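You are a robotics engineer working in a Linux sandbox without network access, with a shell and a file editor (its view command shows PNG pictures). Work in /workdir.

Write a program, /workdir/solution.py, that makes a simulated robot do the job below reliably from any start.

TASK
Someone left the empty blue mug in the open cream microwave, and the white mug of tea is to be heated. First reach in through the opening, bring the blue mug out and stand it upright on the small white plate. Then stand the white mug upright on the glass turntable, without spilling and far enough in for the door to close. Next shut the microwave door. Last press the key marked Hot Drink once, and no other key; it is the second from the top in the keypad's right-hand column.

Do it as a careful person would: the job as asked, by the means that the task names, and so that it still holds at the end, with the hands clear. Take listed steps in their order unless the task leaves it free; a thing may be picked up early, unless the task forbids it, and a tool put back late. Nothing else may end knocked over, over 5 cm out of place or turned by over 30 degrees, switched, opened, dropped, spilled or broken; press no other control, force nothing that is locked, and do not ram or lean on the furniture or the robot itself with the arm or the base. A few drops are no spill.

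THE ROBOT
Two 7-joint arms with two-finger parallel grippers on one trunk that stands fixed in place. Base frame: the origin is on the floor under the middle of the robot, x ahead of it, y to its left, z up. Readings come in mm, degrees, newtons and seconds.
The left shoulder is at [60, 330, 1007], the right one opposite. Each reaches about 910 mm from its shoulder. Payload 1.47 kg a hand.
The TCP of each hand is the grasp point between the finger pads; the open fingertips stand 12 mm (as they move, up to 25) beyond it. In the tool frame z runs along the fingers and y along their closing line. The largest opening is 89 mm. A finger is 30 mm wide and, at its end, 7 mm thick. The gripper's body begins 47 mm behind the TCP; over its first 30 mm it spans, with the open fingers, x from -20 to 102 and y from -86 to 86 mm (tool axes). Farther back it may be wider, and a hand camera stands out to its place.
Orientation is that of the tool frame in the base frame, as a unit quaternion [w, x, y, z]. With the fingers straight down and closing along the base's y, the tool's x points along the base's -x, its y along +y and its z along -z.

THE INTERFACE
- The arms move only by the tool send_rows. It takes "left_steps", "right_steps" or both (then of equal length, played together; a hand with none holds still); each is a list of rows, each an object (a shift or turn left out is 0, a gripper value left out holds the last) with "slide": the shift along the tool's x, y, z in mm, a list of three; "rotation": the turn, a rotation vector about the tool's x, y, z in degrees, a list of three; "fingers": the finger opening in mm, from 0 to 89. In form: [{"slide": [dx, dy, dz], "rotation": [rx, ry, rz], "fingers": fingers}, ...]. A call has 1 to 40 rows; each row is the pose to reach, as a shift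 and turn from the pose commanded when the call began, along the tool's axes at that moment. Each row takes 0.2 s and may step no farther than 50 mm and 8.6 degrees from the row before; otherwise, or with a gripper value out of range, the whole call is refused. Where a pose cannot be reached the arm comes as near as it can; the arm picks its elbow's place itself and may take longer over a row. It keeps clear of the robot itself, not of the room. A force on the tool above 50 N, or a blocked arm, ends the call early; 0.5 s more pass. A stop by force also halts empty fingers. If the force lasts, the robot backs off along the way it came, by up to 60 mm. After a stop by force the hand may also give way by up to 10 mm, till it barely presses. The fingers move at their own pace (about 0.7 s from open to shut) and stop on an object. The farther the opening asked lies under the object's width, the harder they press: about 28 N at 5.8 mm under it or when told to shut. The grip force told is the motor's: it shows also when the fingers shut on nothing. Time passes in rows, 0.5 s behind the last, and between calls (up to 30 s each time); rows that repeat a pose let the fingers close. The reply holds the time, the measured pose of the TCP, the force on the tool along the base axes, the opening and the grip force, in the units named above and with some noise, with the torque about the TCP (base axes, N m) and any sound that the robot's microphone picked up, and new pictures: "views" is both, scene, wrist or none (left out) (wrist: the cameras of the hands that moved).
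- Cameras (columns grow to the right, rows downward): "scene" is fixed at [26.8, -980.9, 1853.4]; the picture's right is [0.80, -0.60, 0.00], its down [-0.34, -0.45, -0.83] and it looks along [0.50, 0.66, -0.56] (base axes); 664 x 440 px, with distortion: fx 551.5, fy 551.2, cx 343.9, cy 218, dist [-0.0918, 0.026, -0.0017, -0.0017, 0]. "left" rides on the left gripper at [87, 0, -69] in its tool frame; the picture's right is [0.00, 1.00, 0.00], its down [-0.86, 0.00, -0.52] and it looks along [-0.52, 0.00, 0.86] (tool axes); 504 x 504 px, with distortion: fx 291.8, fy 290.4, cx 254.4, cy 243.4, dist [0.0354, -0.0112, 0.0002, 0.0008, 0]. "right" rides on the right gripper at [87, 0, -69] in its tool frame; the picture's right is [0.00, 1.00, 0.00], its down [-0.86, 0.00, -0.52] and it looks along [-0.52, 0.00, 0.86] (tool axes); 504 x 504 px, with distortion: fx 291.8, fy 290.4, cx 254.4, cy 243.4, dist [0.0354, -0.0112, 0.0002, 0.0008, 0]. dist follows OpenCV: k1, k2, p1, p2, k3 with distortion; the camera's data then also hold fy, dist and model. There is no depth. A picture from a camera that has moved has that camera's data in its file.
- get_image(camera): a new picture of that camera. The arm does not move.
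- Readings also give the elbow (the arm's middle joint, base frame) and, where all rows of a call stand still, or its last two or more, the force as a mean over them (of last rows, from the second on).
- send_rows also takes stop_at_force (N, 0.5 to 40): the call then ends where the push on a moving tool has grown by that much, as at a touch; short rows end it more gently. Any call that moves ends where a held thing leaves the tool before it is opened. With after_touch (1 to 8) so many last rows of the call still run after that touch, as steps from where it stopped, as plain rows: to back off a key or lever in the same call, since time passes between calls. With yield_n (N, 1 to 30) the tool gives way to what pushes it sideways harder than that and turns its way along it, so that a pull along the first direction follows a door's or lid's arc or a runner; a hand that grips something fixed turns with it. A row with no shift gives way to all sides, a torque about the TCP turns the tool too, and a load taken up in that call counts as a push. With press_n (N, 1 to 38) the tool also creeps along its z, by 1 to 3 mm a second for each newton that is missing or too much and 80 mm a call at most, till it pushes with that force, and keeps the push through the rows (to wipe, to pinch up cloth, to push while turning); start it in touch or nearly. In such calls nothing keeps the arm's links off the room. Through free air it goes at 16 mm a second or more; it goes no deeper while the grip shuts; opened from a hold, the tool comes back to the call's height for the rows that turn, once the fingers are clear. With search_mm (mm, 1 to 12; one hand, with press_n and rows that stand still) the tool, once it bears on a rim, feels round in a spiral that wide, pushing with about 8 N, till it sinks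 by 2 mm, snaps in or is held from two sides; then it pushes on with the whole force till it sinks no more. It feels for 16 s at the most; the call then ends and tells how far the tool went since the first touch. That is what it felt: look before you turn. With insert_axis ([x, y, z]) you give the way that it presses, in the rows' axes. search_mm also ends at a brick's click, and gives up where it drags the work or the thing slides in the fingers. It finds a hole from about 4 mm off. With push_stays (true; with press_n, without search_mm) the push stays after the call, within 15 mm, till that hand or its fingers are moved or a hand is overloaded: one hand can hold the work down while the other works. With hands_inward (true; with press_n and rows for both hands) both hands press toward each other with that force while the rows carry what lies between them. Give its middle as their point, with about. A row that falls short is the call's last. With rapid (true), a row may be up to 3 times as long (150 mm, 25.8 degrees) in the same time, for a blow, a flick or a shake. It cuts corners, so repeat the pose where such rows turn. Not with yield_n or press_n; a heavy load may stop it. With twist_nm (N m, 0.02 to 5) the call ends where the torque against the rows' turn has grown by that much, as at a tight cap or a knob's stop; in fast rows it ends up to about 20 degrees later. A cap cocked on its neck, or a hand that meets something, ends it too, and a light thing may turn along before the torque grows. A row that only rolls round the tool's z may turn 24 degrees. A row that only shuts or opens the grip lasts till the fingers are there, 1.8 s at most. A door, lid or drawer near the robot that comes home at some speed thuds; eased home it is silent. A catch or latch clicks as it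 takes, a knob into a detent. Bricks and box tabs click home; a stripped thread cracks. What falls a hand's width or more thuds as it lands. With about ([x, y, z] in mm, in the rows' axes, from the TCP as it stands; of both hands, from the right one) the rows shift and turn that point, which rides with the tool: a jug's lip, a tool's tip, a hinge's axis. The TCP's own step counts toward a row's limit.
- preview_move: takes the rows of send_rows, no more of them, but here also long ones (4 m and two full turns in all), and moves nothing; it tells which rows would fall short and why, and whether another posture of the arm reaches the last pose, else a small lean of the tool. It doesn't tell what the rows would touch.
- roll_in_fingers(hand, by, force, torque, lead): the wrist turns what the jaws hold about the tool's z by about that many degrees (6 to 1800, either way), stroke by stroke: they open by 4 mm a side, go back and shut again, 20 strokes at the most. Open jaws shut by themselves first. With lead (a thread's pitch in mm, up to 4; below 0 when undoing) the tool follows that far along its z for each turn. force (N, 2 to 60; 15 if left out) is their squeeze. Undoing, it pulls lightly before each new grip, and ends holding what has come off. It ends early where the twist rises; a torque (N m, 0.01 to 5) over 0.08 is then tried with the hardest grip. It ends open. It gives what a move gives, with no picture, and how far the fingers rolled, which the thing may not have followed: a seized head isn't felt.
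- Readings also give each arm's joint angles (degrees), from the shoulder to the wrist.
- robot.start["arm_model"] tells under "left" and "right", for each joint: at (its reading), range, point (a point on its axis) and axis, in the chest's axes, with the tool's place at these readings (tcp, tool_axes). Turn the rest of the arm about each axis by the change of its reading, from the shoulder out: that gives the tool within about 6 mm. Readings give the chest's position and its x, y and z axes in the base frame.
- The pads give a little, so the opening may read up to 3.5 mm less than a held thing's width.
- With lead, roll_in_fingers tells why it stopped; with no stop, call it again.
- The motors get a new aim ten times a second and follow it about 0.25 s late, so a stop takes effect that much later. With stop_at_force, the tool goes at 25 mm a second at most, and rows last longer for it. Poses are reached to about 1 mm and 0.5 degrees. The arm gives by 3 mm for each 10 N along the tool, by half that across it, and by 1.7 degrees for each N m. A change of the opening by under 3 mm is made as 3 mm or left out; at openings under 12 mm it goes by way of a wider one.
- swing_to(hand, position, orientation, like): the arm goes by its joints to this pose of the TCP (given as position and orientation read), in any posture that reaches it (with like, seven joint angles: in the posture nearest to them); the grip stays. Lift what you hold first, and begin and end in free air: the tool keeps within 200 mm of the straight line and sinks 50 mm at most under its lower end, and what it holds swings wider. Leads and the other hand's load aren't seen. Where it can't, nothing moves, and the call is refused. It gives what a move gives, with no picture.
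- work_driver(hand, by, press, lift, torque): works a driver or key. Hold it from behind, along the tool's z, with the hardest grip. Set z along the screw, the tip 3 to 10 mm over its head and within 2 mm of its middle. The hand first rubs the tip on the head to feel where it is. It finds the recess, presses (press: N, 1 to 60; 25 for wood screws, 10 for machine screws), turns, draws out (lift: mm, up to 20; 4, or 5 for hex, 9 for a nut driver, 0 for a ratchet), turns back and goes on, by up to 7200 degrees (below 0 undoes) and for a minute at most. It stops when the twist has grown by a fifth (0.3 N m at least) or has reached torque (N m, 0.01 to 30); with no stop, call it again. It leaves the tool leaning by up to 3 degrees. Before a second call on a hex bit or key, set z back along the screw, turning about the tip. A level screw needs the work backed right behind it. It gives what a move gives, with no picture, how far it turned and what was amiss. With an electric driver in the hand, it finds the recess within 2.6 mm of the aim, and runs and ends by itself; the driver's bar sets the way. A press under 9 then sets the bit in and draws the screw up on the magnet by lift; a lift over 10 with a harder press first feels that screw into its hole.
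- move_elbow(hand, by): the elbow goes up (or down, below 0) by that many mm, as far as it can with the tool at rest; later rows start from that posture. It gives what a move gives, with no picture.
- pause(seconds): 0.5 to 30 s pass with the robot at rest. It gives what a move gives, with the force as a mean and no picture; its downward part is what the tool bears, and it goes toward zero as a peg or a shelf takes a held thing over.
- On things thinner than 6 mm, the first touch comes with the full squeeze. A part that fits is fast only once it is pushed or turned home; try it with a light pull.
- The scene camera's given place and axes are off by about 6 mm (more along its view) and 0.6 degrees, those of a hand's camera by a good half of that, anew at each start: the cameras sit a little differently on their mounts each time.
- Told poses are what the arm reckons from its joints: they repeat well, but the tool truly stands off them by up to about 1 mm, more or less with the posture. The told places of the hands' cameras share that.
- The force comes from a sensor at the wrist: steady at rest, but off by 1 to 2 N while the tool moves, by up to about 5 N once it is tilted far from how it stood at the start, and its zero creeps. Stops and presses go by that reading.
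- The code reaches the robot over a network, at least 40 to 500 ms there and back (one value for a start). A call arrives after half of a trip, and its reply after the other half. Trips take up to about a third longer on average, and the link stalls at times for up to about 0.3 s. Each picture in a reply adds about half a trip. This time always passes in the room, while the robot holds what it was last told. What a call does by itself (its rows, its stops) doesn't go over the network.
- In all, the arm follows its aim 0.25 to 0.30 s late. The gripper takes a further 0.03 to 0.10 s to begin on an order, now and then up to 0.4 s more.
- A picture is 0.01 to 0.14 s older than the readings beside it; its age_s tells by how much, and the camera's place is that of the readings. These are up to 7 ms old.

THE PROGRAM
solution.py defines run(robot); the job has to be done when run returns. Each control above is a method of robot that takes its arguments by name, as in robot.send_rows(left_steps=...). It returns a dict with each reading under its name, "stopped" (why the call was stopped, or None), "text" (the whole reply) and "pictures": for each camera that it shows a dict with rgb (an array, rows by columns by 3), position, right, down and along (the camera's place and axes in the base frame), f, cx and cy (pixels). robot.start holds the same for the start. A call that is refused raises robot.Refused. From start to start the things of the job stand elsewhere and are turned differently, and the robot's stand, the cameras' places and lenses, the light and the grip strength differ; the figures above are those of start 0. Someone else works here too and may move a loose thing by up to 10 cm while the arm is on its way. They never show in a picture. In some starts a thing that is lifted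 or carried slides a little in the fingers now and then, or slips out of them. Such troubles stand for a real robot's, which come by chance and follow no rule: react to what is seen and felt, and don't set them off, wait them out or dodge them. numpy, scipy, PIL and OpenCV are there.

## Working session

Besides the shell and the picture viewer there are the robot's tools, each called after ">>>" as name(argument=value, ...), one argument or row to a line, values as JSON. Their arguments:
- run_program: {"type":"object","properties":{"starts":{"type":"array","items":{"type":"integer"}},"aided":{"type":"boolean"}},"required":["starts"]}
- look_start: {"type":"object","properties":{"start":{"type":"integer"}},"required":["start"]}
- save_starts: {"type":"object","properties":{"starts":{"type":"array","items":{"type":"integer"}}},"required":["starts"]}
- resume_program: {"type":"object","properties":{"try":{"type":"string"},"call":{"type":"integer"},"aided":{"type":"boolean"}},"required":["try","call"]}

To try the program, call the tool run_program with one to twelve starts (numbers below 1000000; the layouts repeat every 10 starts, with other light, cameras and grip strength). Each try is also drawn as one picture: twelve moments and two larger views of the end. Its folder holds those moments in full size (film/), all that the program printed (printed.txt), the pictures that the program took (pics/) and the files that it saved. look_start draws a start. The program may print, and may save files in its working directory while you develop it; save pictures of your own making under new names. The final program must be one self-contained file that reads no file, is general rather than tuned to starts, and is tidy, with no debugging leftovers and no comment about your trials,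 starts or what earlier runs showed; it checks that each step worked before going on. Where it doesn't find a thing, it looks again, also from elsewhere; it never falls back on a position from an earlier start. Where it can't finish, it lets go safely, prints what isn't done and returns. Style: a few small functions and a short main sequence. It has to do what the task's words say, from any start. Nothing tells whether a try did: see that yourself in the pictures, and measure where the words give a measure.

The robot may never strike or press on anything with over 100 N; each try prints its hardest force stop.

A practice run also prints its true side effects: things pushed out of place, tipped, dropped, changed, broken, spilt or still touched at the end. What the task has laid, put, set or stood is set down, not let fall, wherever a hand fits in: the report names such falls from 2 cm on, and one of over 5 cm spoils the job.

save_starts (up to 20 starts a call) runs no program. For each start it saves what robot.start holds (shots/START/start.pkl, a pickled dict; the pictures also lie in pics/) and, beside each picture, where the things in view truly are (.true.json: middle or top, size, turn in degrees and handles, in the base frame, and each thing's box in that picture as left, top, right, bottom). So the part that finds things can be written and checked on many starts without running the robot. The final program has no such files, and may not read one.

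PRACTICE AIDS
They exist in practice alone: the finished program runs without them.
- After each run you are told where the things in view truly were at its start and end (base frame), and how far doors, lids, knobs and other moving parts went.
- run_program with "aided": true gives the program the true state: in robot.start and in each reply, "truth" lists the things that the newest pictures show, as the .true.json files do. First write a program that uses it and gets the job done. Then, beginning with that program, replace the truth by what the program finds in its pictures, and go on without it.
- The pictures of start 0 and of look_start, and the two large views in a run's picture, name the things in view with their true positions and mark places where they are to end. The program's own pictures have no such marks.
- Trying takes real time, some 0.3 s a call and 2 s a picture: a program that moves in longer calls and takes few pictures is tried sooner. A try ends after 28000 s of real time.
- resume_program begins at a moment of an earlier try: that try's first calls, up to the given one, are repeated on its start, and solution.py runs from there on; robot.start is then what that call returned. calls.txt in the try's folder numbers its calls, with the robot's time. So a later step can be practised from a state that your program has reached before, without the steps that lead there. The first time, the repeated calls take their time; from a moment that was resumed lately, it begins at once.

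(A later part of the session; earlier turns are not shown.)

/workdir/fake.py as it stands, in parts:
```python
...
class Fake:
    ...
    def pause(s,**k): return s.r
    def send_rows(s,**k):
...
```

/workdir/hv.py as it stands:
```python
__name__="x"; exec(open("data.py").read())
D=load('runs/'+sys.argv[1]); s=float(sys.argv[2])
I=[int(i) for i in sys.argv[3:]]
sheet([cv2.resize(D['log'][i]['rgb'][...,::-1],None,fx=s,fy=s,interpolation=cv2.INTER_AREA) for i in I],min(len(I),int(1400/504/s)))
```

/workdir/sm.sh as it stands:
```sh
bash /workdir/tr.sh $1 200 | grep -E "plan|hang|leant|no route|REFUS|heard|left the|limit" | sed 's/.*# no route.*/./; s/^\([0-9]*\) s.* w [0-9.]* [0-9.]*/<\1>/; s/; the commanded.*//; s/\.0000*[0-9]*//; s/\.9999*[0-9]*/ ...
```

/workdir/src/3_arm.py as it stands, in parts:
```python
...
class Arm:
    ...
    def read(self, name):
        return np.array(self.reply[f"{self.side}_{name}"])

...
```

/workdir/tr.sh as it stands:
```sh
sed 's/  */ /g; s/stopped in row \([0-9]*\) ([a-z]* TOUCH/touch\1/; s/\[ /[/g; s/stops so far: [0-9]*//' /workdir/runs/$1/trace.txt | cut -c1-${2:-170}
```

>>> run_program(
  starts=[19,21,25,28,22,24,27,29],
  aided=true,
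)

```text
start 19: the program ran to its end; ended at 463 s after 236 calls; force stops 0; side effects: none; picture: runs/017_start19/film.png
truly, at the start (base frame, mm): mug middle [763.0, 294.0, 996.0], turned -160.0 degrees; side plate middle [935.0, -266.0, 880.0], turned -176.0 degrees; mug middle [574.0, -90.0, 917.0], turned -97.0 degrees; microwave door middle [487.0, 497.0, 1039.0], turned to 90.0 degrees (shut 0.0, open 100.0); hot drink key middle [664.0, 33.0, 1068.0], slid to -0.0 (shut 0.0, open 1.0); reheat key middle [664.0, 33.0, 1094.0], slid to -0.0 (shut 0.0, open 1.0); power level key middle [665.0, 70.0, 1096.0], slid to -0.0 (shut 0.0, open 1.0); three key middle [664.0, 56.0, 1076.0], slid to -0.0 (shut 0.0, open 1.0); two key middle [665.0, 70.0, 1076.0], slid to -0.0 (shut 0.0, open 1.0); soup key middle [664.0, 33.0, 1045.0], slid to -0.0 (shut 0.0, open 1.0); six key middle [664.0, 56.0, 1056.0], slid to -0.0 (shut 0.0, open 1.0); one key middle [665.0, 84.0, 1076.0], slid to -0.0 (shut 0.0, open 1.0); five key middle [665.0, 70.0, 1056.0], slid to -0.0 (shut 0.0, open 1.0); nine key middle [664.0, 56.0, 1035.0], slid to -0.0 (shut 0.0, open 1.0); four key middle [665.0, 84.0, 1056.0], slid to -0.0 (shut 0.0, open 1.0); baked potato key middle [664.0, 33.0, 1023.0], slid to -0.0 (shut 0.0, open 1.0)
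truly, at the end (base frame, mm): mug middle [920.0, -256.0, 924.0], turned 149.0 degrees; side plate middle [935.0, -266.0, 880.0], turned -176.0 degrees; mug middle [824.0, 279.0, 996.0], turned -1.0 degrees; microwave door middle [688.0, 304.0, 1039.0], turned to 0.0 degrees (shut 0.0, open 100.0); hot drink key middle [664.0, 33.0, 1068.0], slid to -0.0 (shut 0.0, open 1.0); left wall cupboard door middle [659.0, 325.0, 1758.0], turned to 0.0 degrees (shut 0.0, open 108.0)
truly, parts that move: microwave door turns from 0 (shut) to 100 (open) degrees: 90 at the start, -0 to 90 on the way, 0 at the end; hot drink key slides from 0 (shut) to 1 (open) mm: -0 at the start, -0 to -0 on the way, -0 at the end; reheat key slides from 0 (shut) to 1 (open) mm: -0 at the start, -0 to -0 on the way, -0 at the end; power level key slides from 0 (shut) to 1 (open) mm: -0 at the start, -0 to -0 on the way, -0 at the end; three key slides from 0 (shut) to 1 (open) mm: -0 at the start, -0 to -0 on the way, -0 at the end; two key slides from 0 (shut) to 1 (open) mm: -0 at the start, -0 to -0 on the way, -0 at the end; soup key slides from 0 (shut) to 1 (open) mm: -0 at the start, -0 to -0 on the way, -0 at the end; six key slides from 0 (shut) to 1 (open) mm: -0 at the start, -0 to -0 on the way, -0 at the end
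Taking a new hold: stopped in row 3 (left hand): the force on the tool changed by as much as was asked; the commanded pose now lies on the row's line, as far along as the tool got

start 21: the program ran to its end; ended at 398 s after 211 calls; force stops 0; side effects: none; picture: runs/017_start21/film.png
truly, at the start (base frame, mm): mug middle [763.0, 294.0, 996.0], turned -160.0 degrees; side plate middle [763.0, -216.0, 880.0], turned 73.0 degrees; mug middle [523.0, -187.0, 917.0], turned 126.0 degrees; microwave door middle [487.0, 497.0, 1039.0], turned to 90.0 degrees (shut 0.0, open 100.0); hot drink key middle [664.0, 33.0, 1068.0], slid to -0.0 (shut 0.0, open 1.0); reheat key middle [664.0, 33.0, 1094.0], slid to -0.0 (shut 0.0, open 1.0); power level key middle [665.0, 70.0, 1096.0], slid to -0.0 (shut 0.0, open 1.0); three key middle [664.0, 56.0, 1076.0], slid to -0.0 (shut 0.0, open 1.0); two key middle [665.0, 70.0, 1076.0], slid to -0.0 (shut 0.0, open 1.0); soup key middle [664.0, 33.0, 1045.0], slid to -0.0 (shut 0.0, open 1.0); one key middle [665.0, 84.0, 1076.0], slid to -0.0 (shut 0.0, open 1.0); six key middle [664.0, 56.0, 1056.0], slid to -0.0 (shut 0.0, open 1.0); five key middle [665.0, 70.0, 1056.0], slid to -0.0 (shut 0.0, open 1.0); four key middle [665.0, 84.0, 1056.0], slid to -0.0 (shut 0.0, open 1.0); nine key middle [664.0, 56.0, 1035.0], slid to -0.0 (shut 0.0, open 1.0); baked potato key middle [664.0, 33.0, 1023.0], slid to -0.0 (shut 0.0, open 1.0)
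truly, at the end (base frame, mm): mug middle [749.0, -207.0, 924.0], turned 150.0 degrees; side plate middle [763.0, -216.0, 880.0], turned 73.0 degrees; mug middle [822.0, 287.0, 996.0], turned 18.0 degrees; microwave door middle [688.0, 304.0, 1039.0], turned to 0.0 degrees (shut 0.0, open 100.0); hot drink key middle [664.0, 33.0, 1068.0], slid to -0.0 (shut 0.0, open 1.0); left wall cupboard door middle [659.0, 325.0, 1758.0], turned to 0.0 degrees (shut 0.0, open 108.0)
truly, parts that move: microwave door turns from 0 (shut) to 100 (open) degrees: 90 at the start, -0 to 90 on the way, 0 at the end; hot drink key slides from 0 (shut) to 1 (open) mm: -0 at the start, -0 to -0 on the way, -0 at the end; reheat key slides from 0 (shut) to 1 (open) mm: -0 at the start, -0 to -0 on the way, -0 at the end; power level key slides from 0 (shut) to 1 (open) mm: -0 at the start, -0 to -0 on the way, -0 at the end; three key slides from 0 (shut) to 1 (open) mm: -0 at the start, -0 to -0 on the way, -0 at the end; two key slides from 0 (shut) to 1 (open) mm: -0 at the start, -0 to -0 on the way, -0 at the end; soup key slides from 0 (shut) to 1 (open) mm: -0 at the start, -0 to -0 on the way, -0 at the end; one key slides from 0 (shut) to 1 (open) mm: -0 at the start, -0 to -0 on the way, -0 at the end

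start 25: the program ran to its end; ended at 440 s after 212 calls; force stops 0; side effects: none; picture: runs/017_start25/film.png
truly, at the start (base frame, mm): mug middle [863.0, 194.0, 996.0], turned -160.0 degrees; side plate middle [961.0, -299.0, 880.0], turned 107.0 degrees; mug middle [746.0, -202.0, 917.0], turned 77.0 degrees; microwave door middle [587.0, 397.0, 1039.0], turned to 90.0 degrees (shut 0.0, open 100.0); hot drink key middle [764.0, -67.0, 1068.0], slid to -0.0 (shut 0.0, open 1.0); reheat key middle [764.0, -67.0, 1094.0], slid to -0.0 (shut 0.0, open 1.0); power level key middle [765.0, -30.0, 1096.0], slid to -0.0 (shut 0.0, open 1.0); three key middle [764.0, -44.0, 1076.0], slid to -0.0 (shut 0.0, open 1.0); two key middle [765.0, -30.0, 1076.0], slid to -0.0 (shut 0.0, open 1.0); one key middle [765.0, -16.0, 1076.0], slid to -0.0 (shut 0.0, open 1.0); soup key middle [764.0, -67.0, 1045.0], slid to -0.0 (shut 0.0, open 1.0); six key middle [764.0, -44.0, 1056.0], slid to -0.0 (shut 0.0, open 1.0)
truly, at the end (base frame, mm): mug middle [946.0, -312.0, 924.0], turned -146.0 degrees; side plate middle [961.0, -299.0, 880.0], turned 107.0 degrees; mug middle [922.0, 195.0, 996.0], turned 31.0 degrees; microwave door middle [788.0, 204.0, 1039.0], turned to 0.0 degrees (shut 0.0, open 100.0); hot drink key middle [764.0, -67.0, 1068.0], slid to -0.0 (shut 0.0, open 1.0)
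truly, parts that move: microwave door turns from 0 (shut) to 100 (open) degrees: 90 at the start, -0 to 90 on the way, 0 at the end; hot drink key slides from 0 (shut) to 1 (open) mm: -0 at the start, -0 to -0 on the way, -0 at the end; reheat key slides from 0 (shut) to 1 (open) mm: -0 at the start, -0 to -0 on the way, -0 at the end; power level key slides from 0 (shut) to 1 (open) mm: -0 at the start, -0 to -0 on the way, -0 at the end; three key slides from 0 (shut) to 1 (open) mm: -0 at the start, -0 to -0 on the way, -0 at the end; two key slides from 0 (shut) to 1 (open) mm: -0 at the start, -0 to -0 on the way, -0 at the end; one key slides from 0 (shut) to 1 (open) mm: -0 at the start, -0 to -0 on the way, -0 at the end; soup key slides from 0 (shut) to 1 (open) mm: -0 at the start, -0 to -0 on the way, -0 at the end
Taking a new hold: stopped in row 4 (left hand): the force on the tool changed by as much as was asked; the commanded pose now lies on the row's line, as far along as the tool got

start 28: the program ran to its end; ended at 376 s after 169 calls; force stops 0; side effects: none; picture: runs/017_start28/film.png
truly, at the start (base frame, mm): mug middle [473.0, 748.0, 996.0], turned -115.0 degrees; side plate middle [915.0, 371.0, 880.0], turned -114.0 degrees; mug middle [565.0, 324.0, 917.0], turned 113.0 degrees; microwave door middle [134.0, 696.0, 1039.0], turned to 90.0 degrees (shut 0.0, open 100.0); hot drink key middle [587.0, 493.0, 1068.0], slid to -0.0 (shut 0.0, open 1.0); one key middle [552.0, 530.0, 1076.0], slid to -0.0 (shut 0.0, open 1.0)
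truly, at the end (base frame, mm): mug middle [891.0, 357.0, 924.0], turned -148.0 degrees; side plate middle [915.0, 371.0, 880.0], turned -114.0 degrees; mug middle [488.0, 806.0, 996.0], turned 96.0 degrees; microwave door middle [412.0, 702.0, 1039.0], turned to 0.0 degrees (shut 0.0, open 100.0); hot drink key middle [587.0, 493.0, 1068.0], slid to -0.0 (shut 0.0, open 1.0); power level key middle [562.0, 520.0, 1096.0], slid to -0.0 (shut 0.0, open 1.0); reheat key middle [587.0, 493.0, 1094.0], slid to -0.0 (shut 0.0, open 1.0); three key middle [571.0, 510.0, 1076.0], slid to -0.0 (shut 0.0, open 1.0); two key middle [562.0, 520.0, 1076.0], slid to -0.0 (shut 0.0, open 1.0); one key middle [552.0, 530.0, 1076.0], slid to -0.0 (shut 0.0, open 1.0); six key middle [571.0, 510.0, 1056.0], slid to -0.0 (shut 0.0, open 1.0); five key middle [562.0, 520.0, 1056.0], slid to -0.0 (shut 0.0, open 1.0); four key middle [552.0, 530.0, 1056.0], slid to -0.0 (shut 0.0, open 1.0); soup key middle [587.0, 493.0, 1045.0], slid to -0.0 (shut 0.0, open 1.0); nine key middle [571.0, 510.0, 1035.0], slid to -0.0 (shut 0.0, open 1.0); eight key middle [562.0, 520.0, 1035.0], slid to -0.0 (shut 0.0, open 1.0)
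truly, parts that move: microwave door turns from 0 (shut) to 100 (open) degrees: 90 at the start, -0 to 90 on the way, 0 at the end; hot drink key slides from 0 (shut) to 1 (open) mm: -0 at the start, -0 to -0 on the way, -0 at the end; one key slides from 0 (shut) to 1 (open) mm: -0 at the start, -0 to -0 on the way, -0 at the end; power level key slides from 0 (shut) to 1 (open) mm: -0 at the start, -0 to -0 on the way, -0 at the end; two key slides from 0 (shut) to 1 (open) mm: -0 at the start, -0 to -0 on the way, -0 at the end; reheat key slides from 0 (shut) to 1 (open) mm: -0 at the start, -0 to -0 on the way, -0 at the end; three key slides from 0 (shut) to 1 (open) mm: -0 at the start, -0 to -0 on the way, -0 at the end; four key slides from 0 (shut) to 1 (open) mm: -0 at the start, -0 to -0 on the way, -0 at the end
Taking a new hold: stopped in row 4 (left hand): the force on the tool changed by as much as was asked; the commanded pose now lies on the row's line, as far along as the tool got

start 22: the program ran to its end; ended at 392 s after 198 calls; force stops 0; side effects: none; picture: runs/017_start22/film.png
truly, at the start (base frame, mm): mug middle [763.0, 294.0, 996.0], turned -160.0 degrees; side plate middle [801.0, -256.0, 880.0], turned 73.0 degrees; mug middle [552.0, -119.0, 917.0], turned 81.0 degrees; microwave door middle [487.0, 497.0, 1039.0], turned to 90.0 degrees (shut 0.0, open 100.0); hot drink key middle [664.0, 33.0, 1068.0], slid to -0.0 (shut 0.0, open 1.0); power level key middle [665.0, 70.0, 1096.0], slid to -0.0 (shut 0.0, open 1.0); one key middle [665.0, 84.0, 1076.0], slid to -0.0 (shut 0.0, open 1.0); two key middle [665.0, 70.0, 1076.0], slid to -0.0 (shut 0.0, open 1.0); reheat key middle [664.0, 33.0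, 1094.0], slid to -0.0 (shut 0.0, open 1.0); four key middle [665.0, 84.0, 1056.0], slid to -0.0 (shut 0.0, open 1.0); three key middle [664.0, 56.0, 1076.0], slid to -0.0 (shut 0.0, open 1.0); five key middle [665.0, 70.0, 1056.0], slid to -0.0 (shut 0.0, open 1.0); six key middle [664.0, 56.0, 1056.0], slid to -0.0 (shut 0.0, open 1.0); seven key middle [665.0, 84.0, 1035.0], slid to -0.0 (shut 0.0, open 1.0); eight key middle [665.0, 70.0, 1035.0], slid to -0.0 (shut 0.0, open 1.0); nine key middle [664.0, 56.0, 1035.0], slid to -0.0 (shut 0.0, open 1.0)
truly, at the end (base frame, mm): mug middle [780.0, -249.0, 924.0], turned 154.0 degrees; side plate middle [801.0, -256.0, 880.0], turned 73.0 degrees; mug middle [821.0, 286.0, 996.0], turned 20.0 degrees; microwave door middle [688.0, 304.0, 1039.0], turned to 0.0 degrees (shut 0.0, open 100.0); hot drink key middle [664.0, 33.0, 1068.0], slid to -0.0 (shut 0.0, open 1.0); left wall cupboard door middle [659.0, 325.0, 1758.0], turned to 0.0 degrees (shut 0.0, open 108.0)
truly, parts that move: microwave door turns from 0 (shut) to 100 (open) degrees: 90 at the start, -0 to 90 on the way, 0 at the end; hot drink key slides from 0 (shut) to 1 (open) mm: -0 at the start, -0 to -0 on the way, -0 at the end; power level key slides from 0 (shut) to 1 (open) mm: -0 at the start, -0 to -0 on the way, -0 at the end; one key slides from 0 (shut) to 1 (open) mm: -0 at the start, -0 to -0 on the way, -0 at the end; two key slides from 0 (shut) to 1 (open) mm: -0 at the start, -0 to -0 on the way, -0 at the end; reheat key slides from 0 (shut) to 1 (open) mm: -0 at the start, -0 to -0 on the way, -0 at the end; four key slides from 0 (shut) to 1 (open) mm: -0 at the start, -0 to -0 on the way, -0 at the end; three key slides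 from 0 (shut) to 1 (open) mm: -0 at the start, -0 to -0 on the way, -0 at the end

start 24: the program ran to its end; ended at 414 s after 195 calls; force stops 0; side effects: none; picture: runs/017_start24/film.png
truly, at the start (base frame, mm): mug middle [763.0, 294.0, 996.0], turned -160.0 degrees; side plate middle [756.0, -203.0, 880.0], turned -8.0 degrees; mug middle [543.0, -115.0, 917.0], turned 148.0 degrees; microwave door middle [487.0, 497.0, 1039.0], turned to 90.0 degrees (shut 0.0, open 100.0); hot drink key middle [664.0, 33.0, 1068.0], slid to -0.0 (shut 0.0, open 1.0); reheat key middle [664.0, 33.0, 1094.0], slid to -0.0 (shut 0.0, open 1.0); power level key middle [665.0, 70.0, 1096.0], slid to -0.0 (shut 0.0, open 1.0); three key middle [664.0, 56.0, 1076.0], slid to -0.0 (shut 0.0, open 1.0); two key middle [665.0, 70.0, 1076.0], slid to -0.0 (shut 0.0, open 1.0); one key middle [665.0, 84.0, 1076.0], slid to -0.0 (shut 0.0, open 1.0); soup key middle [664.0, 33.0, 1045.0], slid to -0.0 (shut 0.0, open 1.0); six key middle [664.0, 56.0, 1056.0], slid to -0.0 (shut 0.0, open 1.0); five key middle [665.0, 70.0, 1056.0], slid to -0.0 (shut 0.0, open 1.0); four key middle [665.0, 84.0, 1056.0], slid to -0.0 (shut 0.0, open 1.0); nine key middle [664.0, 56.0, 1035.0], slid to -0.0 (shut 0.0, open 1.0); baked potato key middle [664.0, 33.0, 1023.0], slid to -0.0 (shut 0.0, open 1.0)
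truly, at the end (base frame, mm): mug middle [741.0, -196.0, 924.0], turned 159.0 degrees; side plate middle [756.0, -203.0, 880.0], turned -8.0 degrees; mug middle [822.0, 291.0, 996.0], turned 29.0 degrees; microwave door middle [688.0, 304.0, 1039.0], turned to 0.0 degrees (shut 0.0, open 100.0); hot drink key middle [664.0, 33.0, 1068.0], slid to -0.0 (shut 0.0, open 1.0); left wall cupboard door middle [659.0, 325.0, 1758.0], turned to 0.0 degrees (shut 0.0, open 108.0)
truly, parts that move: microwave door turns from 0 (shut) to 100 (open) degrees: 90 at the start, -0 to 90 on the way, 0 at the end; hot drink key slides from 0 (shut) to 1 (open) mm: -0 at the start, -0 to -0 on the way, -0 at the end; reheat key slides from 0 (shut) to 1 (open) mm: -0 at the start, -0 to -0 on the way, -0 at the end; power level key slides from 0 (shut) to 1 (open) mm: -0 at the start, -0 to -0 on the way, -0 at the end; three key slides from 0 (shut) to 1 (open) mm: -0 at the start, -0 to -0 on the way, -0 at the end; two key slides from 0 (shut) to 1 (open) mm: -0 at the start, -0 to -0 on the way, -0 at the end; one key slides from 0 (shut) to 1 (open) mm: -0 at the start, -0 to -0 on the way, -0 at the end; soup key slides from 0 (shut) to 1 (open) mm: -0 at the start, -0 to -0 on the way, -0 at the end

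start 27: the program ran to its end; ended at 190 s after 117 calls; force stops 0; side effects: mug blue tipped; picture: runs/017_start27/film.png
truly, at the start (base frame, mm): mug middle [863.0, 194.0, 996.0], turned -160.0 degrees; side plate middle [931.0, -291.0, 880.0], turned -130.0 degrees; mug middle [656.0, -118.0, 917.0], turned 146.0 degrees; microwave door middle [587.0, 397.0, 1039.0], turned to 90.0 degrees (shut 0.0, open 100.0); hot drink key middle [764.0, -67.0, 1068.0], slid to -0.0 (shut 0.0, open 1.0)
truly, at the end (base frame, mm): mug middle [695.0, 180.0, 926.0], turned 120.0 degrees; side plate middle [931.0, -291.0, 880.0], turned -130.0 degrees; mug middle [656.0, -118.0, 917.0], turned 146.0 degrees; microwave turntable top [942.0, 207.0, 948.0], turned -90.0 degrees; microwave door middle [587.0, 397.0, 1039.0], turned to 90.0 degrees (shut 0.0, open 100.0); hot drink key middle [764.0, -67.0, 1068.0], slid to -0.0 (shut 0.0, open 1.0); glass turntable tray middle [939.0, 207.0, 951.0], turned -94.0 degrees; turntable carrier middle [942.0, 207.0, 940.0], turned to -4.0 degrees (shut 0.0, open 90.0); microwave middle [937.0, 156.0, 1024.0], turned -91.0 degrees; one key middle [765.0, -16.0, 1076.0], slid to -0.0 (shut 0.0, open 1.0); four key middle [765.0, -16.0, 1056.0], slid to -0.0 (shut 0.0, open 1.0); seven key middle [765.0, -16.0, 1035.0], slid to -0.0 (shut 0.0, open 1.0); timer key middle [765.0, -16.0, 1014.0], slid to -0.0 (shut 0.0, open 1.0); two key middle [765.0, -30.0, 1076.0], slid to -0.0 (shut 0.0, open 1.0); five key middle [765.0, -30.0, 1056.0], slid to -0.0 (shut 0.0, open 1.0); power level key middle [765.0, -30.0, 1096.0], slid to -0.0 (shut 0.0, open 1.0)
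truly, parts that move: microwave door turns from 0 (shut) to 100 (open) degrees: 90 at the start, 90 to 90 on the way, 90 at the end; hot drink key slides from 0 (shut) to 1 (open) mm: -0 at the start, -0 to -0 on the way, -0 at the end; one key slides from 0 (shut) to 1 (open) mm: -0 at the start, -0 to -0 on the way, -0 at the end; power level key slides from 0 (shut) to 1 (open) mm: -0 at the start, -0 to -0 on the way, -0 at the end; two key slides from 0 (shut) to 1 (open) mm: -0 at the start, -0 to -0 on the way, -0 at the end; four key slides from 0 (shut) to 1 (open) mm: -0 at the start, -0 to -0 on the way, -0 at the end; three key slides from 0 (shut) to 1 (open) mm: -0 at the start, -0 to -0 on the way, -0 at the end; five key slides from 0 (shut) to 1 (open) mm: -0 at the start, -0 to -0 on the way, -0 at the end
Stopped: the blue mug is not to be seen standing upright. Not done: stand the blue mug on the plate; stand the white mug on the turntable; shut the door; press Hot Drink; draw the hand back

start 29: the program ran to its end; ended at 428 s after 202 calls; force stops 0; side effects: none; picture: runs/017_start29/film.png
truly, at the start (base frame, mm): mug middle [763.0, 294.0, 996.0], turned -160.0 degrees; side plate middle [935.0, -266.0, 880.0], turned -176.0 degrees; mug middle [574.0, -90.0, 917.0], turned -97.0 degrees; microwave door middle [487.0, 497.0, 1039.0], turned to 90.0 degrees (shut 0.0, open 100.0); hot drink key middle [664.0, 33.0, 1068.0], slid to -0.0 (shut 0.0, open 1.0); reheat key middle [664.0, 33.0, 1094.0], slid to -0.0 (shut 0.0, open 1.0); power level key middle [665.0, 70.0, 1096.0], slid to -0.0 (shut 0.0, open 1.0); three key middle [664.0, 56.0, 1076.0], slid to -0.0 (shut 0.0, open 1.0); two key middle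 [665.0, 70.0, 1076.0], slid to -0.0 (shut 0.0, open 1.0); soup key middle [664.0, 33.0, 1045.0], slid to -0.0 (shut 0.0, open 1.0); six key middle [664.0, 56.0, 1056.0], slid to -0.0 (shut 0.0, open 1.0); one key middle [665.0, 84.0, 1076.0], slid to -0.0 (shut 0.0, open 1.0); five key middle [665.0, 70.0, 1056.0], slid to -0.0 (shut 0.0, open 1.0); baked potato key middle [664.0, 33.0, 1023.0], slid to -0.0 (shut 0.0, open 1.0); nine key middle [664.0, 56.0, 1035.0], slid to -0.0 (shut 0.0, open 1.0); four key middle [665.0, 84.0, 1056.0], slid to -0.0 (shut 0.0, open 1.0)
truly, at the end (base frame, mm): mug middle [922.0, -254.0, 924.0], turned 149.0 degrees; side plate middle [935.0, -266.0, 880.0], turned -176.0 degrees; mug middle [825.0, 283.0, 996.0], turned -1.0 degrees; microwave door middle [688.0, 304.0, 1039.0], turned to 0.0 degrees (shut 0.0, open 100.0); hot drink key middle [664.0, 33.0, 1068.0], slid to -0.0 (shut 0.0, open 1.0); left wall cupboard door middle [659.0, 325.0, 1758.0], turned to 0.0 degrees (shut 0.0, open 108.0)
truly, parts that move: microwave door turns from 0 (shut) to 100 (open) degrees: 90 at the start, -0 to 90 on the way, 0 at the end; hot drink key slides from 0 (shut) to 1 (open) mm: -0 at the start, -0 to -0 on the way, -0 at the end; reheat key slides from 0 (shut) to 1 (open) mm: -0 at the start, -0 to -0 on the way, -0 at the end; power level key slides from 0 (shut) to 1 (open) mm: -0 at the start, -0 to -0 on the way, -0 at the end; three key slides from 0 (shut) to 1 (open) mm: -0 at the start, -0 to -0 on the way, -0 at the end; two key slides from 0 (shut) to 1 (open) mm: -0 at the start, -0 to -0 on the way, -0 at the end; soup key slides from 0 (shut) to 1 (open) mm: -0 at the start, -0 to -0 on the way, -0 at the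 end; six key slides from 0 (shut) to 1 (open) mm: -0 at the start, -0 to -0 on the way, -0 at the end
```

```bash
cd /workdir; cat > ctx.sh <<'EOF'
# ctx.sh RUN pattern before after
bash /workdir/tr.sh $1 260 | grep -v "no route" | grep -v "fit held" | sed 's/; the commanded.*//' | grep -m${5:-1} -B$3 -A$4 -E "$2" | cut -c1-170
EOF
bash ctx.sh 017_start27 "plan blue" 0 26; for s in 19 25 28; do echo == $s; bash tr.sh 017_start$s 200 | grep -v "no route" | grep -v "fit held" | sed 's/; the commanded.*//' | grep -n -E "touch[34]$" ; done
```

```text
 # plan blue left 1 0 [72. 0. 57.3] [-1. 0. 0.] [-115. -250. 870.] -140.0
35 swing r 62.1 [652 -310 1179] [4 -7 0 109 -13 36 0] F [0.2 0.6 -0.3] w 88.7 0.1 
36 swing r 63.2 [548 -329 1308] [3 -26 -1 109 -8 47 1] F [0.3 0.7 -0.4] w 88.7 0.1 
37 swing r 64.4 [416 -330 1395] [0 -45 0 110 0 58 0] F [0.9 0.5 -0.3] w 88.7 0.0 
38 swing l 67.1 [468 324 1339] [7 -37 0 112 -15 57 18] F [0.1 -0.5 0.4] w 88.7 0.0 
39 swing l 68.2 [514 304 1288] [15 -29 -1 112 -31 57 36] F [0.3 -0.4 0.3] w 88.7 0.1 
40 swing l 69.4 [552 267 1242] [20 -22 0 114 -46 57 54] F [0. -0.5 0.3] w 88.7 0.2 
41 swing l 70.5 [581 214 1200] [26 -14 2 115 -61 56 72] F [0.2 -0.5 0.2] w 88.7 0.1 
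42 swing l 71.7 [663 196 1159] [24 4 4 106 -80 58 93] F [0.3 0.2 0.1] w 88.7 0.0 
43 swing l 72.9 [736 166 1096] [26 21 3 97 -98 60 113] F [0.4 -0.6 -0.2] w 88.7 0.1 
44 swing l 74.2 [791 127 1006] [28 39 0 88 -115 60 133] F [0.1 -0.3 -0.2] w 88.7 0.1 
45 PIC 8 l
 # fit refine_mug [160.9 -205. 947.6 -156.8] 0.7
46 send_ l 76.0 [791 129 1006] [27 38 0 89 -117 59 134] F [0.4 -0.9 0.2] w 88.7 0.1 
47 send_ l 80.4 [878 166 1005] [20 52 -1 65 -116 49 128] F [0.2 -0.7 0.4] w 88.7 0.1 
48 send_ l 82.6 [878 166 1005] [20 52 -1 65 -116 49 128] F [-0.2 -0.6 1.6] w 13.7 21.7 
49 send_ l 84.0 [879 166 1019] [20 52 0 65 -116 49 127] F [0.2 -0.7 -2.8] w 13.7 21.7 
50 PIC 9 l ('m', 928, 187, 1009, -157, 0)
 # hang [0.1 0.5 -0.1] 1.3
51 send_ l 89.7 [772 166 1020] [26 31 -2 98 -120 58 138] F [3.8 -0.2 -0.2] w 14.1 21.7 
52 PIC 10 l ('m', 838, 192, 1000, -159, 6)
 # hang [11.6 4.5 -8.8] 5.3
53 send_ l 96.2 [646 166 1018] [32 13 1 124 -116 68 143] F [0.4 -0.7 -2.5] w 14.1 21.9 
54 PIC 11 l ('m', 672, 177, 964, -158, 54)
 # hang [-39.2 -16.8 -58.4] 26.0
55 send_ l 98.8 [629 136 1009] [33 13 3 126 -118 69 145] F [0.2 -0.8 -2.5] w 14.1 22.0 
56 PIC 12 l ('m', 655, 145, 955, -161, 55)
== 19
220:168 send_ l 306.2 [714 281 1020] [10 25 -3 127 9 -52 -2] F [-0.9 -0.6 -2.9] w 76.8 27.4 touch3
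222:170 send_ l 328.8 [565 11 933] [32 35 11 134 24 -71 -11] F [0.7 0.4 -3.6] w 76.8 28.3 touch4
== 25
196:150 send_ l 279.5 [812 184 1019] [29 48 -12 91 36 -46 -16] F [-2.7 0.1 -0.4] w 76.8 19.6 touch4
== 28
132:99 send_ l 196.1 [424 722 1019] [-30 -9 -8 143 -131 45 146] F [-4.2 -1.4 -1.3] w 76.8 23.8 touch4
```

```bash
cd /workdir && cat /tmp/p1.txt /tmp/p2.txt | grep -E "FAIL|\([0-9][0-9]\)"; cat /tmp/p1.txt /tmp/p2.txt | wc -l
```

```text
6 8 blue[ 147. -147.] -157 FAIL 60 no way found to move the mug
9 8 blue[ 184. -229.] -170 FAIL 60 no way found to move the mug
12 8 blue[ 178. -241.] -160 FAIL 60 no way found to move the mug
50
```

```bash
cd /workdir && bash ctx.sh 017_start19 "^168 " 7 10; echo; bash ctx.sh 017_start25 "^150 " 6 6; echo; bash ctx.sh 017_start28 "^99 " 6 6; echo; bash ctx.sh 017_start25 "plan blue" 0 24 | tail -14; wc -l /tmp/p?.txt; rm -f viz/a.png; python hv.py 017_start27 0.7 8 9 10 11
```

```text
 # hang [0.2 -0. 0.3] 0.2
164 send_ l 297.1 [560 284 1015] [13 6 -2 159 11 -65 -3] F [0.6 0.4 -4.4] w 76.8 27.9 
165 PIC 38 l ('m', 579, 282, 1011, -2, 0)
 # hang [0.1 -0.1 -0.1] 0.3
166 send_ l 303.2 [682 283 1014] [10 21 -3 134 8 -56 -2] F [0.5 0.3 -4.2] w 76.8 27.3 
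167 PIC 39 l ('m', 700, 282, 1003, -1, 0)
 # hang [-0.7 0.1 -6.7] 0.1
168 send_ l 306.2 [714 281 1020] [10 25 -3 127 9 -52 -2] F [-0.9 -0.6 -2.9] w 76.8 27.4 touch3
169 send_ l 327.4 [565 11 936] [32 34 11 134 24 -71 -11] F [0.8 0.6 -4.4] w 76.8 27.8 
170 send_ l 328.8 [565 11 933] [32 35 11 134 24 -71 -11] F [0.7 0.4 -3.6] w 76.8 28.3 touch4
171 send_ l 329.9 [564 11 934] [33 35 11 134 24 -71 -11] F [-0.9 1.1 0.9] w 88.9 0.1 
172 send_ l 331.7 [495 37 946] [34 27 14 148 28 -78 -8] F [0.7 0.3 -0.6] w 88.9 0.0 
173 PIC 40 l ('m', 565, 10, 917, -20, 0)
 # fit refine_mug [-129.8 -483.5 870.1 -19.6] 0.69
 # plan white left -1 0 [-2. 0. 51.3] [1. -0. -0.2] [125. -217. 948.] 0.0
174 swing l 345.3 [478 44 934] [48 28 1 151 28 -79 -1] F [0.7 -0.1 -0.6] w 88.9 0.0 
175 PIC 41 l
 # fit refine_mug [-129.9 -484.3 870.1 -19.6] 0.64

146 send_ l 268.3 [659 183 984] [34 34 -7 127 35 -68 -8] F [-0.3 -0.5 -3.8] w 78.0 22.6 
147 PIC 34 l ('m', 673, 194, 979, 38, 0)
 # hang [-1.2 -0.3 -0.6] 0.4
148 send_ l 275.9 [765 182 1015] [30 41 -10 104 34 -52 -14] F [-0.8 0.2 -3.7] w 78.0 22.7 
149 PIC 35 l ('m', 780, 193, 1011, 37, 1)
 # hang [-1.2 -0.1 -0.4] 0.9
150 send_ l 279.5 [812 184 1019] [29 48 -12 91 36 -46 -16] F [-2.7 0.1 -0.4] w 76.8 19.6 touch4
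151 send_ l 304.0 [667 -170 935] [42 59 0 86 9 -52 -6] F [-0.4 0.3 -3.4] w 76.8 19.8 
152 send_ l 305.5 [667 -170 931] [42 60 0 86 9 -52 -6] F [0.1 -0.6 0. ] w 76.8 20.4 touch5
153 send_ l 306.6 [666 -170 931] [42 60 0 86 9 -52 -6] F [-0.7 0.1 0.1] w 88.8 0.1 
154 send_ l 308.2 [605 -127 936] [42 49 2 108 9 -63 -5] F [-0.3 -0.4 0.3] w 88.8 0.1 
155 PIC 36 l ('m', 675, -165, 917, -9, 0)
 # fit refine_mug [-123.5 -564.7 870.8 0.2] 0.63

95 swing l 185.4 [338 638 954] [-30 -23 -2 168 -131 54 152] F [-2.7 -0.7 -3.7] w 77.5 26.1 
96 PIC 22 l ('m', 335, 657, 948, 100, 0)
 # hang [0.1 1.3 -3. ] 0.2
97 send_ l 192.2 [389 688 1015] [-30 -18 -6 152 -129 46 144] F [-2.7 -1. -3.7] w 77.5 26.2 
98 PIC 23 l ('m', 386, 706, 1008, 100, 0)
 # hang [-0.3 1.2 -3. ] 0.1
99 send_ l 196.1 [424 722 1019] [-30 -9 -8 143 -131 45 146] F [-4.2 -1.4 -1.3] w 76.8 23.8 touch4
100 send_ l 221.3 [571 308 936] [9 32 25 107 -78 104 142] F [-2.5 -0.6 -3.7] w 76.8 23.5 
101 send_ l 223.1 [571 308 929] [10 33 25 107 -78 104 143] F [-2.7 -0.6 -0.7] w 76.8 23.4 touch5
102 send_ l 225.1 [571 308 928] [10 33 25 107 -78 104 143] F [-2.8 -1.7 0.2] w 88.7 0.0 
103 send_ l 227.1 [555 237 941] [17 36 26 100 -74 112 142] F [-2.6 -0.1 -0.3] w 88.7 0.1 
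104 PIC 24 l ('m', 561, 305, 917, 105, 0)
 # fit refine_mug [-175.3 -599.2 870. 68.4] 0.73

48 PIC 8 l
 # fit refine_mug [99.8 -200. 949.9 -160. ] 0.67
49 send_ l 81.6 [744 150 1014] [34 50 0 82 68 -60 -44] F [-0.5 0.4 -0.3] w 88.8 0.1 
50 send_ l 85.2 [813 176 1007] [30 62 -2 60 71 -52 -52] F [-0.5 0.3 -0.2] w 88.8 0.1 
51 send_ l 86.7 [813 176 1008] [30 62 -3 60 71 -52 -52] F [-0.7 0.6 -0.1] w 13.6 23.6 
52 send_ l 88.0 [814 175 1021] [30 61 -2 58 74 -51 -57] F [-1. 0.1 -3.2] w 13.6 23.0 
53 PIC 9 l ('m', 863, 193, 1008, -160, 1)
 # hang [0.2 -0.5 0.2] 0.4
54 send_ l 94.3 [694 175 1020] [34 40 0 102 63 -65 -34] F [-0.6 0.3 -3.1] w 13.6 22.8 
55 PIC 10 l ('m', 746, 195, 1006, -160, 2)
 # hang [4.2 1.4 -3. ] 2.3
56 send_ l 100.7 [627 176 962] [37 40 2 118 62 -74 -20] F [-0.7 0.2 -3.1] w 13.6 22.6 
57 PIC 11 l ('m', 679, 195, 948, -160, 1)
 # hang [3.2 1.1 -2.5] 1.6
  17 /tmp/p1.txt
  33 /tmp/p2.txt
  50 total
```

View /workdir/viz/a.png

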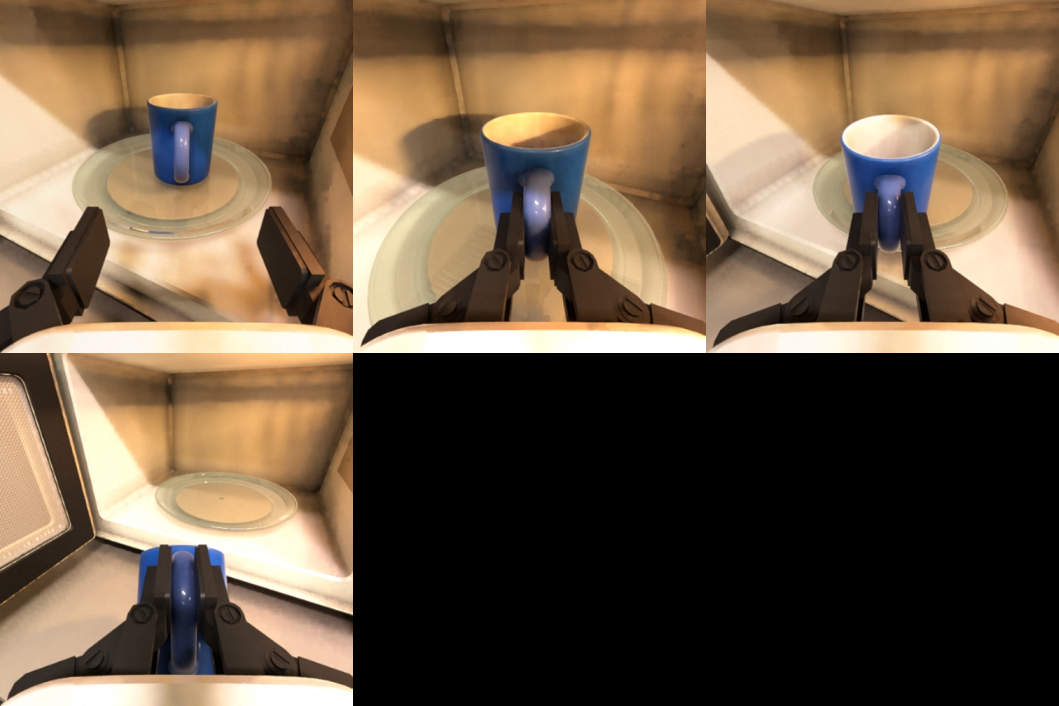

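```bash
cd /workdir && cat > solution.py <<'EOF'
import numpy as np
from scipy.spatial.transform import Rotation
def run(robot):
    r=robot.pause(seconds=0.5)
    F0,M0=np.array(r['left_contact_force']),np.array(r['left_moment'])
    def mv(d,n=1,**k):
        nonlocal r
        R=Rotation.from_quat(np.roll(r['left_orientation'],-1))
        r=robot.send_rows(left_steps=[{'slide':R.inv().apply(np.array(d)*(i+1)/n).tolist()} for i in range(n)],**k)
        F=np.array(r['left_contact_force'])-F0
        print(r['left_position'],F.round(1),(np.array(r['left_moment'])-M0).round(2),r['left_gripper_width'],bool(r['stopped']))
        return np.linalg.norm(F)
    mv([20,0,6],3)
    for i in range(14):
        if mv([1.5,0,0])>12: break
    robot.get_image(camera='scene'); robot.get_image(camera='right')
    for i in range(8): mv([0,0,-1.5])
EOF
```

```text
(no output)
```

>>> resume_program(
  try="017_start19",
  call=167,
  aided=true,
)

```text
start 19: the program ran to its end; ended at 324 s after 26 calls; force stops 0; side effects: mug white is still touched; picture: runs/018_start19/film.png
truly, at the start (base frame, mm): mug middle [763.0, 294.0, 996.0], turned -160.0 degrees; side plate middle [935.0, -266.0, 880.0], turned -176.0 degrees; mug middle [574.0, -90.0, 917.0], turned -97.0 degrees; microwave door middle [487.0, 497.0, 1039.0], turned to 90.0 degrees (shut 0.0, open 100.0); hot drink key middle [664.0, 33.0, 1068.0], slid to -0.0 (shut 0.0, open 1.0); reheat key middle [664.0, 33.0, 1094.0], slid to -0.0 (shut 0.0, open 1.0); power level key middle [665.0, 70.0, 1096.0], slid to -0.0 (shut 0.0, open 1.0); three key middle [664.0, 56.0, 1076.0], slid to -0.0 (shut 0.0, open 1.0); two key middle [665.0, 70.0, 1076.0], slid to -0.0 (shut 0.0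, open 1.0); soup key middle [664.0, 33.0, 1045.0], slid to -0.0 (shut 0.0, open 1.0); six key middle [664.0, 56.0, 1056.0], slid to -0.0 (shut 0.0, open 1.0); one key middle [665.0, 84.0, 1076.0], slid to -0.0 (shut 0.0, open 1.0); five key middle [665.0, 70.0, 1056.0], slid to -0.0 (shut 0.0, open 1.0); nine key middle [664.0, 56.0, 1035.0], slid to -0.0 (shut 0.0, open 1.0); four key middle [665.0, 84.0, 1056.0], slid to -0.0 (shut 0.0, open 1.0); baked potato key middle [664.0, 33.0, 1023.0], slid to -0.0 (shut 0.0, open 1.0)
truly, at the end (base frame, mm): mug middle [920.0, -256.0, 924.0], turned 149.0 degrees; side plate middle [935.0, -266.0, 880.0], turned -176.0 degrees; mug middle [742.0, 282.0, 1008.0], turned -1.0 degrees; microwave door middle [487.0, 497.0, 1039.0], turned to 90.0 degrees (shut 0.0, open 100.0); hot drink key middle [664.0, 33.0, 1068.0], slid to -0.0 (shut 0.0, open 1.0); glass turntable tray middle [842.0, 307.0, 951.0], turned -90.0 degrees; turntable carrier middle [842.0, 307.0, 940.0], turned to -0.4 degrees (shut 0.0, open 90.0); microwave middle [837.0, 256.0, 1024.0], turned -91.0 degrees; timer key middle [665.0, 84.0, 1014.0], slid to -0.0 (shut 0.0, open 1.0); seven key middle [665.0, 84.0, 1035.0], slid to -0.0 (shut 0.0, open 1.0); four key middle [665.0, 84.0, 1056.0], slid to -0.0 (shut 0.0, open 1.0); one key middle [665.0, 84.0, 1076.0], slid to -0.0 (shut 0.0, open 1.0); add thirty seconds key middle [665.0, 80.0, 972.0], slid to -0.0 (shut 0.0, open 1.0); zero key middle [665.0, 70.0, 1014.0], slid to -0.0 (shut 0.0, open 1.0); eight key middle [665.0, 70.0, 1035.0], slid to -0.0 (shut 0.0, open 1.0); defrost key middle [665.0, 70.0, 992.0], slid to -0.0 (shut 0.0, open 1.0)
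truly, parts that move: microwave door turns from 0 (shut) to 100 (open) degrees: 90 at the start, 90 to 90 on the way, 90 at the end; hot drink key slides from 0 (shut) to 1 (open) mm: -0 at the start, -0 to -0 on the way, -0 at the end; reheat key slides from 0 (shut) to 1 (open) mm: -0 at the start, -0 to -0 on the way, -0 at the end; power level key slides from 0 (shut) to 1 (open) mm: -0 at the start, -0 to -0 on the way, -0 at the end; three key slides from 0 (shut) to 1 (open) mm: -0 at the start, -0 to -0 on the way, -0 at the end; two key slides from 0 (shut) to 1 (open) mm: -0 at the start, -0 to -0 on the way, -0 at the end; soup key slides from 0 (shut) to 1 (open) mm: -0 at the start, -0 to -0 on the way, -0 at the end; six key slides from 0 (shut) to 1 (open) mm: -0 at the start, -0 to -0 on the way, -0 at the end
[702.4, 283.4, 1020.0] [ 0.3  0.3 -0.2] [ 0.   -0.03 -0.05] 76.8 False
[703.9, 282.7, 1020.4] [ 0.3 -0.1  0.2] [ 0.01  0.02 -0.01] 76.8 False
[705.1, 283.3, 1020.4] [0.1 0.3 0.4] [-0.01  0.03 -0.05] 76.8 False
[706.6, 282.8, 1020.0] [ 0.4  0.2 -0.1] [ 0.01 -0.01 -0.04] 76.8 False
[707.4, 283.5, 1020.0] [0.4 0.  0.1] [ 0.02  0.02 -0.01] 76.8 False
[709.5, 283.0, 1020.6] [ 0.2  0.2 -0.4] [-0.01 -0.08 -0.04] 76.8 False
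[711.3, 282.5, 1020.5] [0.1 0.3 0. ] [ 0.    0.   -0.05] 76.8 False
[712.3, 282.9, 1019.9] [ 0.2  0.1 -0.1] [ 0.01 -0.03 -0.02] 76.8 False
[714.3, 282.3, 1020.2] [ 0.5 -0.1  0.4] [0.   0.06 0.  ] 76.8 False
[715.6, 283.2, 1020.3] [ 0.4 -0.3  0.3] [0.01 0.05 0.04] 76.8 False
[717.0, 282.6, 1020.3] [ 0.5  0.  -0.2] [ 0.   -0.03  0.  ] 76.8 False
[718.1, 283.1, 1020.5] [0.3 0.  0.1] [ 0.    0.03 -0.01] 76.8 False
[720.9, 283.0, 1020.7] [0.5 0.1 0.1] [ 0.    0.03 -0.03] 76.8 False
[722.5, 282.7, 1021.1] [ 0.1  0.1 -0.2] [ 0.   -0.04 -0.02] 76.8 False
[723.9, 282.4, 1021.3] [0.  0.2 0.2] [ 0.    0.01 -0.03] 76.8 False
[723.9, 282.5, 1019.1] [0.1 0.3 0. ] [ 0.01 -0.02 -0.05] 76.8 False
[723.7, 283.3, 1019.2] [-0.2  0.1  3.7] [ 0.02  0.03 -0.05] 76.8 False
[723.7, 283.2, 1019.2] [-0.3  0.3  6.2] [ 0.04  0.03 -0.05] 76.8 False
[723.6, 283.2, 1019.2] [-1.   0.1  8.6] [ 0.07  0.07 -0.01] 76.8 False
[723.6, 283.1, 1019.2] [-1.2  0.1  9.6] [ 0.07  0.08 -0.01] 76.8 False
[723.6, 283.1, 1019.1] [-1.4  0.1 11.4] [0.08 0.05 0.01] 76.8 False
[723.9, 283.1, 1019.1] [-1.4  0.  12.4] [0.07 0.04 0.02] 76.8 False
[723.7, 282.9, 1019.1] [-0.8  0.4 14.6] [0.1  0.02 0.  ] 76.8 False
```

```bash
cd /workdir && python - <<'EOF'
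s=open('solution.py').read()
s=s[:s.index('    mv([20,0,6],3)')]+'''    mv([10,0,10],3); mv([45,0,0],9,stop_at_force=5)
    for i in range(6):
        mv([16,0,0],4,stop_at_force=5); mv([0,0,45],25,stop_at_force=4); mv([0,0,1025-r['left_position'][2]],4)
'''
open('solution.py','w').write(s)
EOF
```

```text
(no output)
```

>>> resume_program(
  try="017_start19",
  call=167,
  aided=true,
)

```text
start 19: the program ran to its end; ended at 340 s after 21 calls; force stops 0; side effects: mug white is still touched; picture: runs/019_start19/film.png
truly, at the start (base frame, mm): mug middle [763.0, 294.0, 996.0], turned -160.0 degrees; side plate middle [935.0, -266.0, 880.0], turned -176.0 degrees; mug middle [574.0, -90.0, 917.0], turned -97.0 degrees; microwave door middle [487.0, 497.0, 1039.0], turned to 90.0 degrees (shut 0.0, open 100.0); hot drink key middle [664.0, 33.0, 1068.0], slid to -0.0 (shut 0.0, open 1.0); reheat key middle [664.0, 33.0, 1094.0], slid to -0.0 (shut 0.0, open 1.0); power level key middle [665.0, 70.0, 1096.0], slid to -0.0 (shut 0.0, open 1.0); three key middle [664.0, 56.0, 1076.0], slid to -0.0 (shut 0.0, open 1.0); two key middle [665.0, 70.0, 1076.0], slid to -0.0 (shut 0.0, open 1.0); soup key middle [664.0, 33.0, 1045.0], slid to -0.0 (shut 0.0, open 1.0); six key middle [664.0, 56.0, 1056.0], slid to -0.0 (shut 0.0, open 1.0); one key middle [665.0, 84.0, 1076.0], slid to -0.0 (shut 0.0, open 1.0); five key middle [665.0, 70.0, 1056.0], slid to -0.0 (shut 0.0, open 1.0); nine key middle [664.0, 56.0, 1035.0], slid to -0.0 (shut 0.0, open 1.0); four key middle [665.0, 84.0, 1056.0], slid to -0.0 (shut 0.0, open 1.0); baked potato key middle [664.0, 33.0, 1023.0], slid to -0.0 (shut 0.0, open 1.0)
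truly, at the end (base frame, mm): mug middle [920.0, -256.0, 924.0], turned 149.0 degrees; side plate middle [935.0, -266.0, 880.0], turned -176.0 degrees; mug middle [851.0, 282.0, 1014.0], turned 0.0 degrees; microwave door middle [487.0, 497.0, 1039.0], turned to 90.0 degrees (shut 0.0, open 100.0); hot drink key middle [664.0, 33.0, 1068.0], slid to -0.0 (shut 0.0, open 1.0); glass turntable tray middle [842.0, 307.0, 951.0], turned -90.0 degrees; turntable carrier middle [842.0, 307.0, 940.0], turned to -0.4 degrees (shut 0.0, open 90.0); microwave middle [837.0, 256.0, 1024.0], turned -91.0 degrees; timer key middle [665.0, 84.0, 1014.0], slid to -0.0 (shut 0.0, open 1.0); seven key middle [665.0, 84.0, 1035.0], slid to -0.0 (shut 0.0, open 1.0); four key middle [665.0, 84.0, 1056.0], slid to -0.0 (shut 0.0, open 1.0); one key middle [665.0, 84.0, 1076.0], slid to -0.0 (shut 0.0, open 1.0); add thirty seconds key middle [665.0, 80.0, 972.0], slid to -0.0 (shut 0.0, open 1.0); zero key middle [665.0, 70.0, 1014.0], slid to -0.0 (shut 0.0, open 1.0); eight key middle [665.0, 70.0, 1035.0], slid to -0.0 (shut 0.0, open 1.0); defrost key middle [665.0, 70.0, 992.0], slid to -0.0 (shut 0.0, open 1.0)
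truly, parts that move: microwave door turns from 0 (shut) to 100 (open) degrees: 90 at the start, 90 to 90 on the way, 90 at the end; hot drink key slides from 0 (shut) to 1 (open) mm: -0 at the start, -0 to -0 on the way, -0 at the end; reheat key slides from 0 (shut) to 1 (open) mm: -0 at the start, -0 to -0 on the way, -0 at the end; power level key slides from 0 (shut) to 1 (open) mm: -0 at the start, -0 to -0 on the way, -0 at the end; three key slides from 0 (shut) to 1 (open) mm: -0 at the start, -0 to -0 on the way, -0 at the end; two key slides from 0 (shut) to 1 (open) mm: -0 at the start, -0 to -0 on the way, -0 at the end; soup key slides from 0 (shut) to 1 (open) mm: -0 at the start, -0 to -0 on the way, -0 at the end; six key slides from 0 (shut) to 1 (open) mm: -0 at the start, -0 to -0 on the way, -0 at the end
[691.9, 283.1, 1024.0] [ 0.  -0.1 -0.2] [0.   0.   0.02] 76.8 False
[736.8, 283.2, 1024.2] [ 0.  -0.1 -0.1] [0.   0.02 0.03] 76.8 False
[753.2, 283.2, 1023.9] [ 0.1  0.2 -0.3] [-0.01 -0.03 -0.04] 76.8 False
[752.8, 283.5, 1048.5] [-2.   0.2  0.8] [-0.02 -0.17 -0.04] 76.8 True
[752.8, 283.9, 1022.4] [0.4 0.  0.2] [0.   0.07 0.02] 76.8 False
[768.6, 283.9, 1022.4] [ 0.2 -0.1  0. ] [0.   0.03 0.01] 76.8 False
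[767.9, 283.1, 1034.1] [-0.4  0.2 -0.4] [ 0.01 -0.09 -0.04] 76.8 True
[768.7, 283.4, 1023.5] [ 0.5  0.6 -0.3] [-0.01 -0.02 -0.09] 76.8 False
[785.0, 284.2, 1023.5] [-0.2  0.  -0.2] [ 0.   -0.02  0.01] 76.8 False
[785.0, 283.7, 1031.6] [ 1.   0.  -2.7] [ 0.05 -0.09 -0.03] 76.8 True
[784.6, 283.7, 1024.5] [ 0.4  0.1 -0.2] [ 0.    0.   -0.01] 76.8 False
[801.0, 284.1, 1024.0] [-0.1  0.3  0. ] [-0.01  0.02 -0.04] 76.8 False
[801.2, 283.9, 1031.6] [ 0.2  0.1 -2.4] [ 0.03 -0.14 -0.03] 76.8 True
[800.8, 283.8, 1024.1] [-0.1  0.   0. ] [0.01 0.02 0.01] 76.8 False
[816.7, 283.9, 1024.9] [0.  0.  0.2] [ 0.    0.06 -0.01] 76.8 False
[817.3, 283.9, 1031.3] [ 0.9  0.1 -1.9] [ 0.01 -0.04 -0.01] 76.8 True
[816.7, 283.8, 1024.9] [ 0.1  0.2 -0.1] [ 0.    0.   -0.02] 76.8 False
[832.7, 283.7, 1025.0] [ 0.5  0.1 -0.2] [-0.01  0.01 -0.02] 76.8 False
[833.4, 283.9, 1031.3] [ 0.8  0.1 -2.1] [0.02 0.   0.01] 76.8 True
[832.7, 283.2, 1024.4] [ 0.2 -0.5 -0.1] [0.02 0.   0.09] 76.8 False
```

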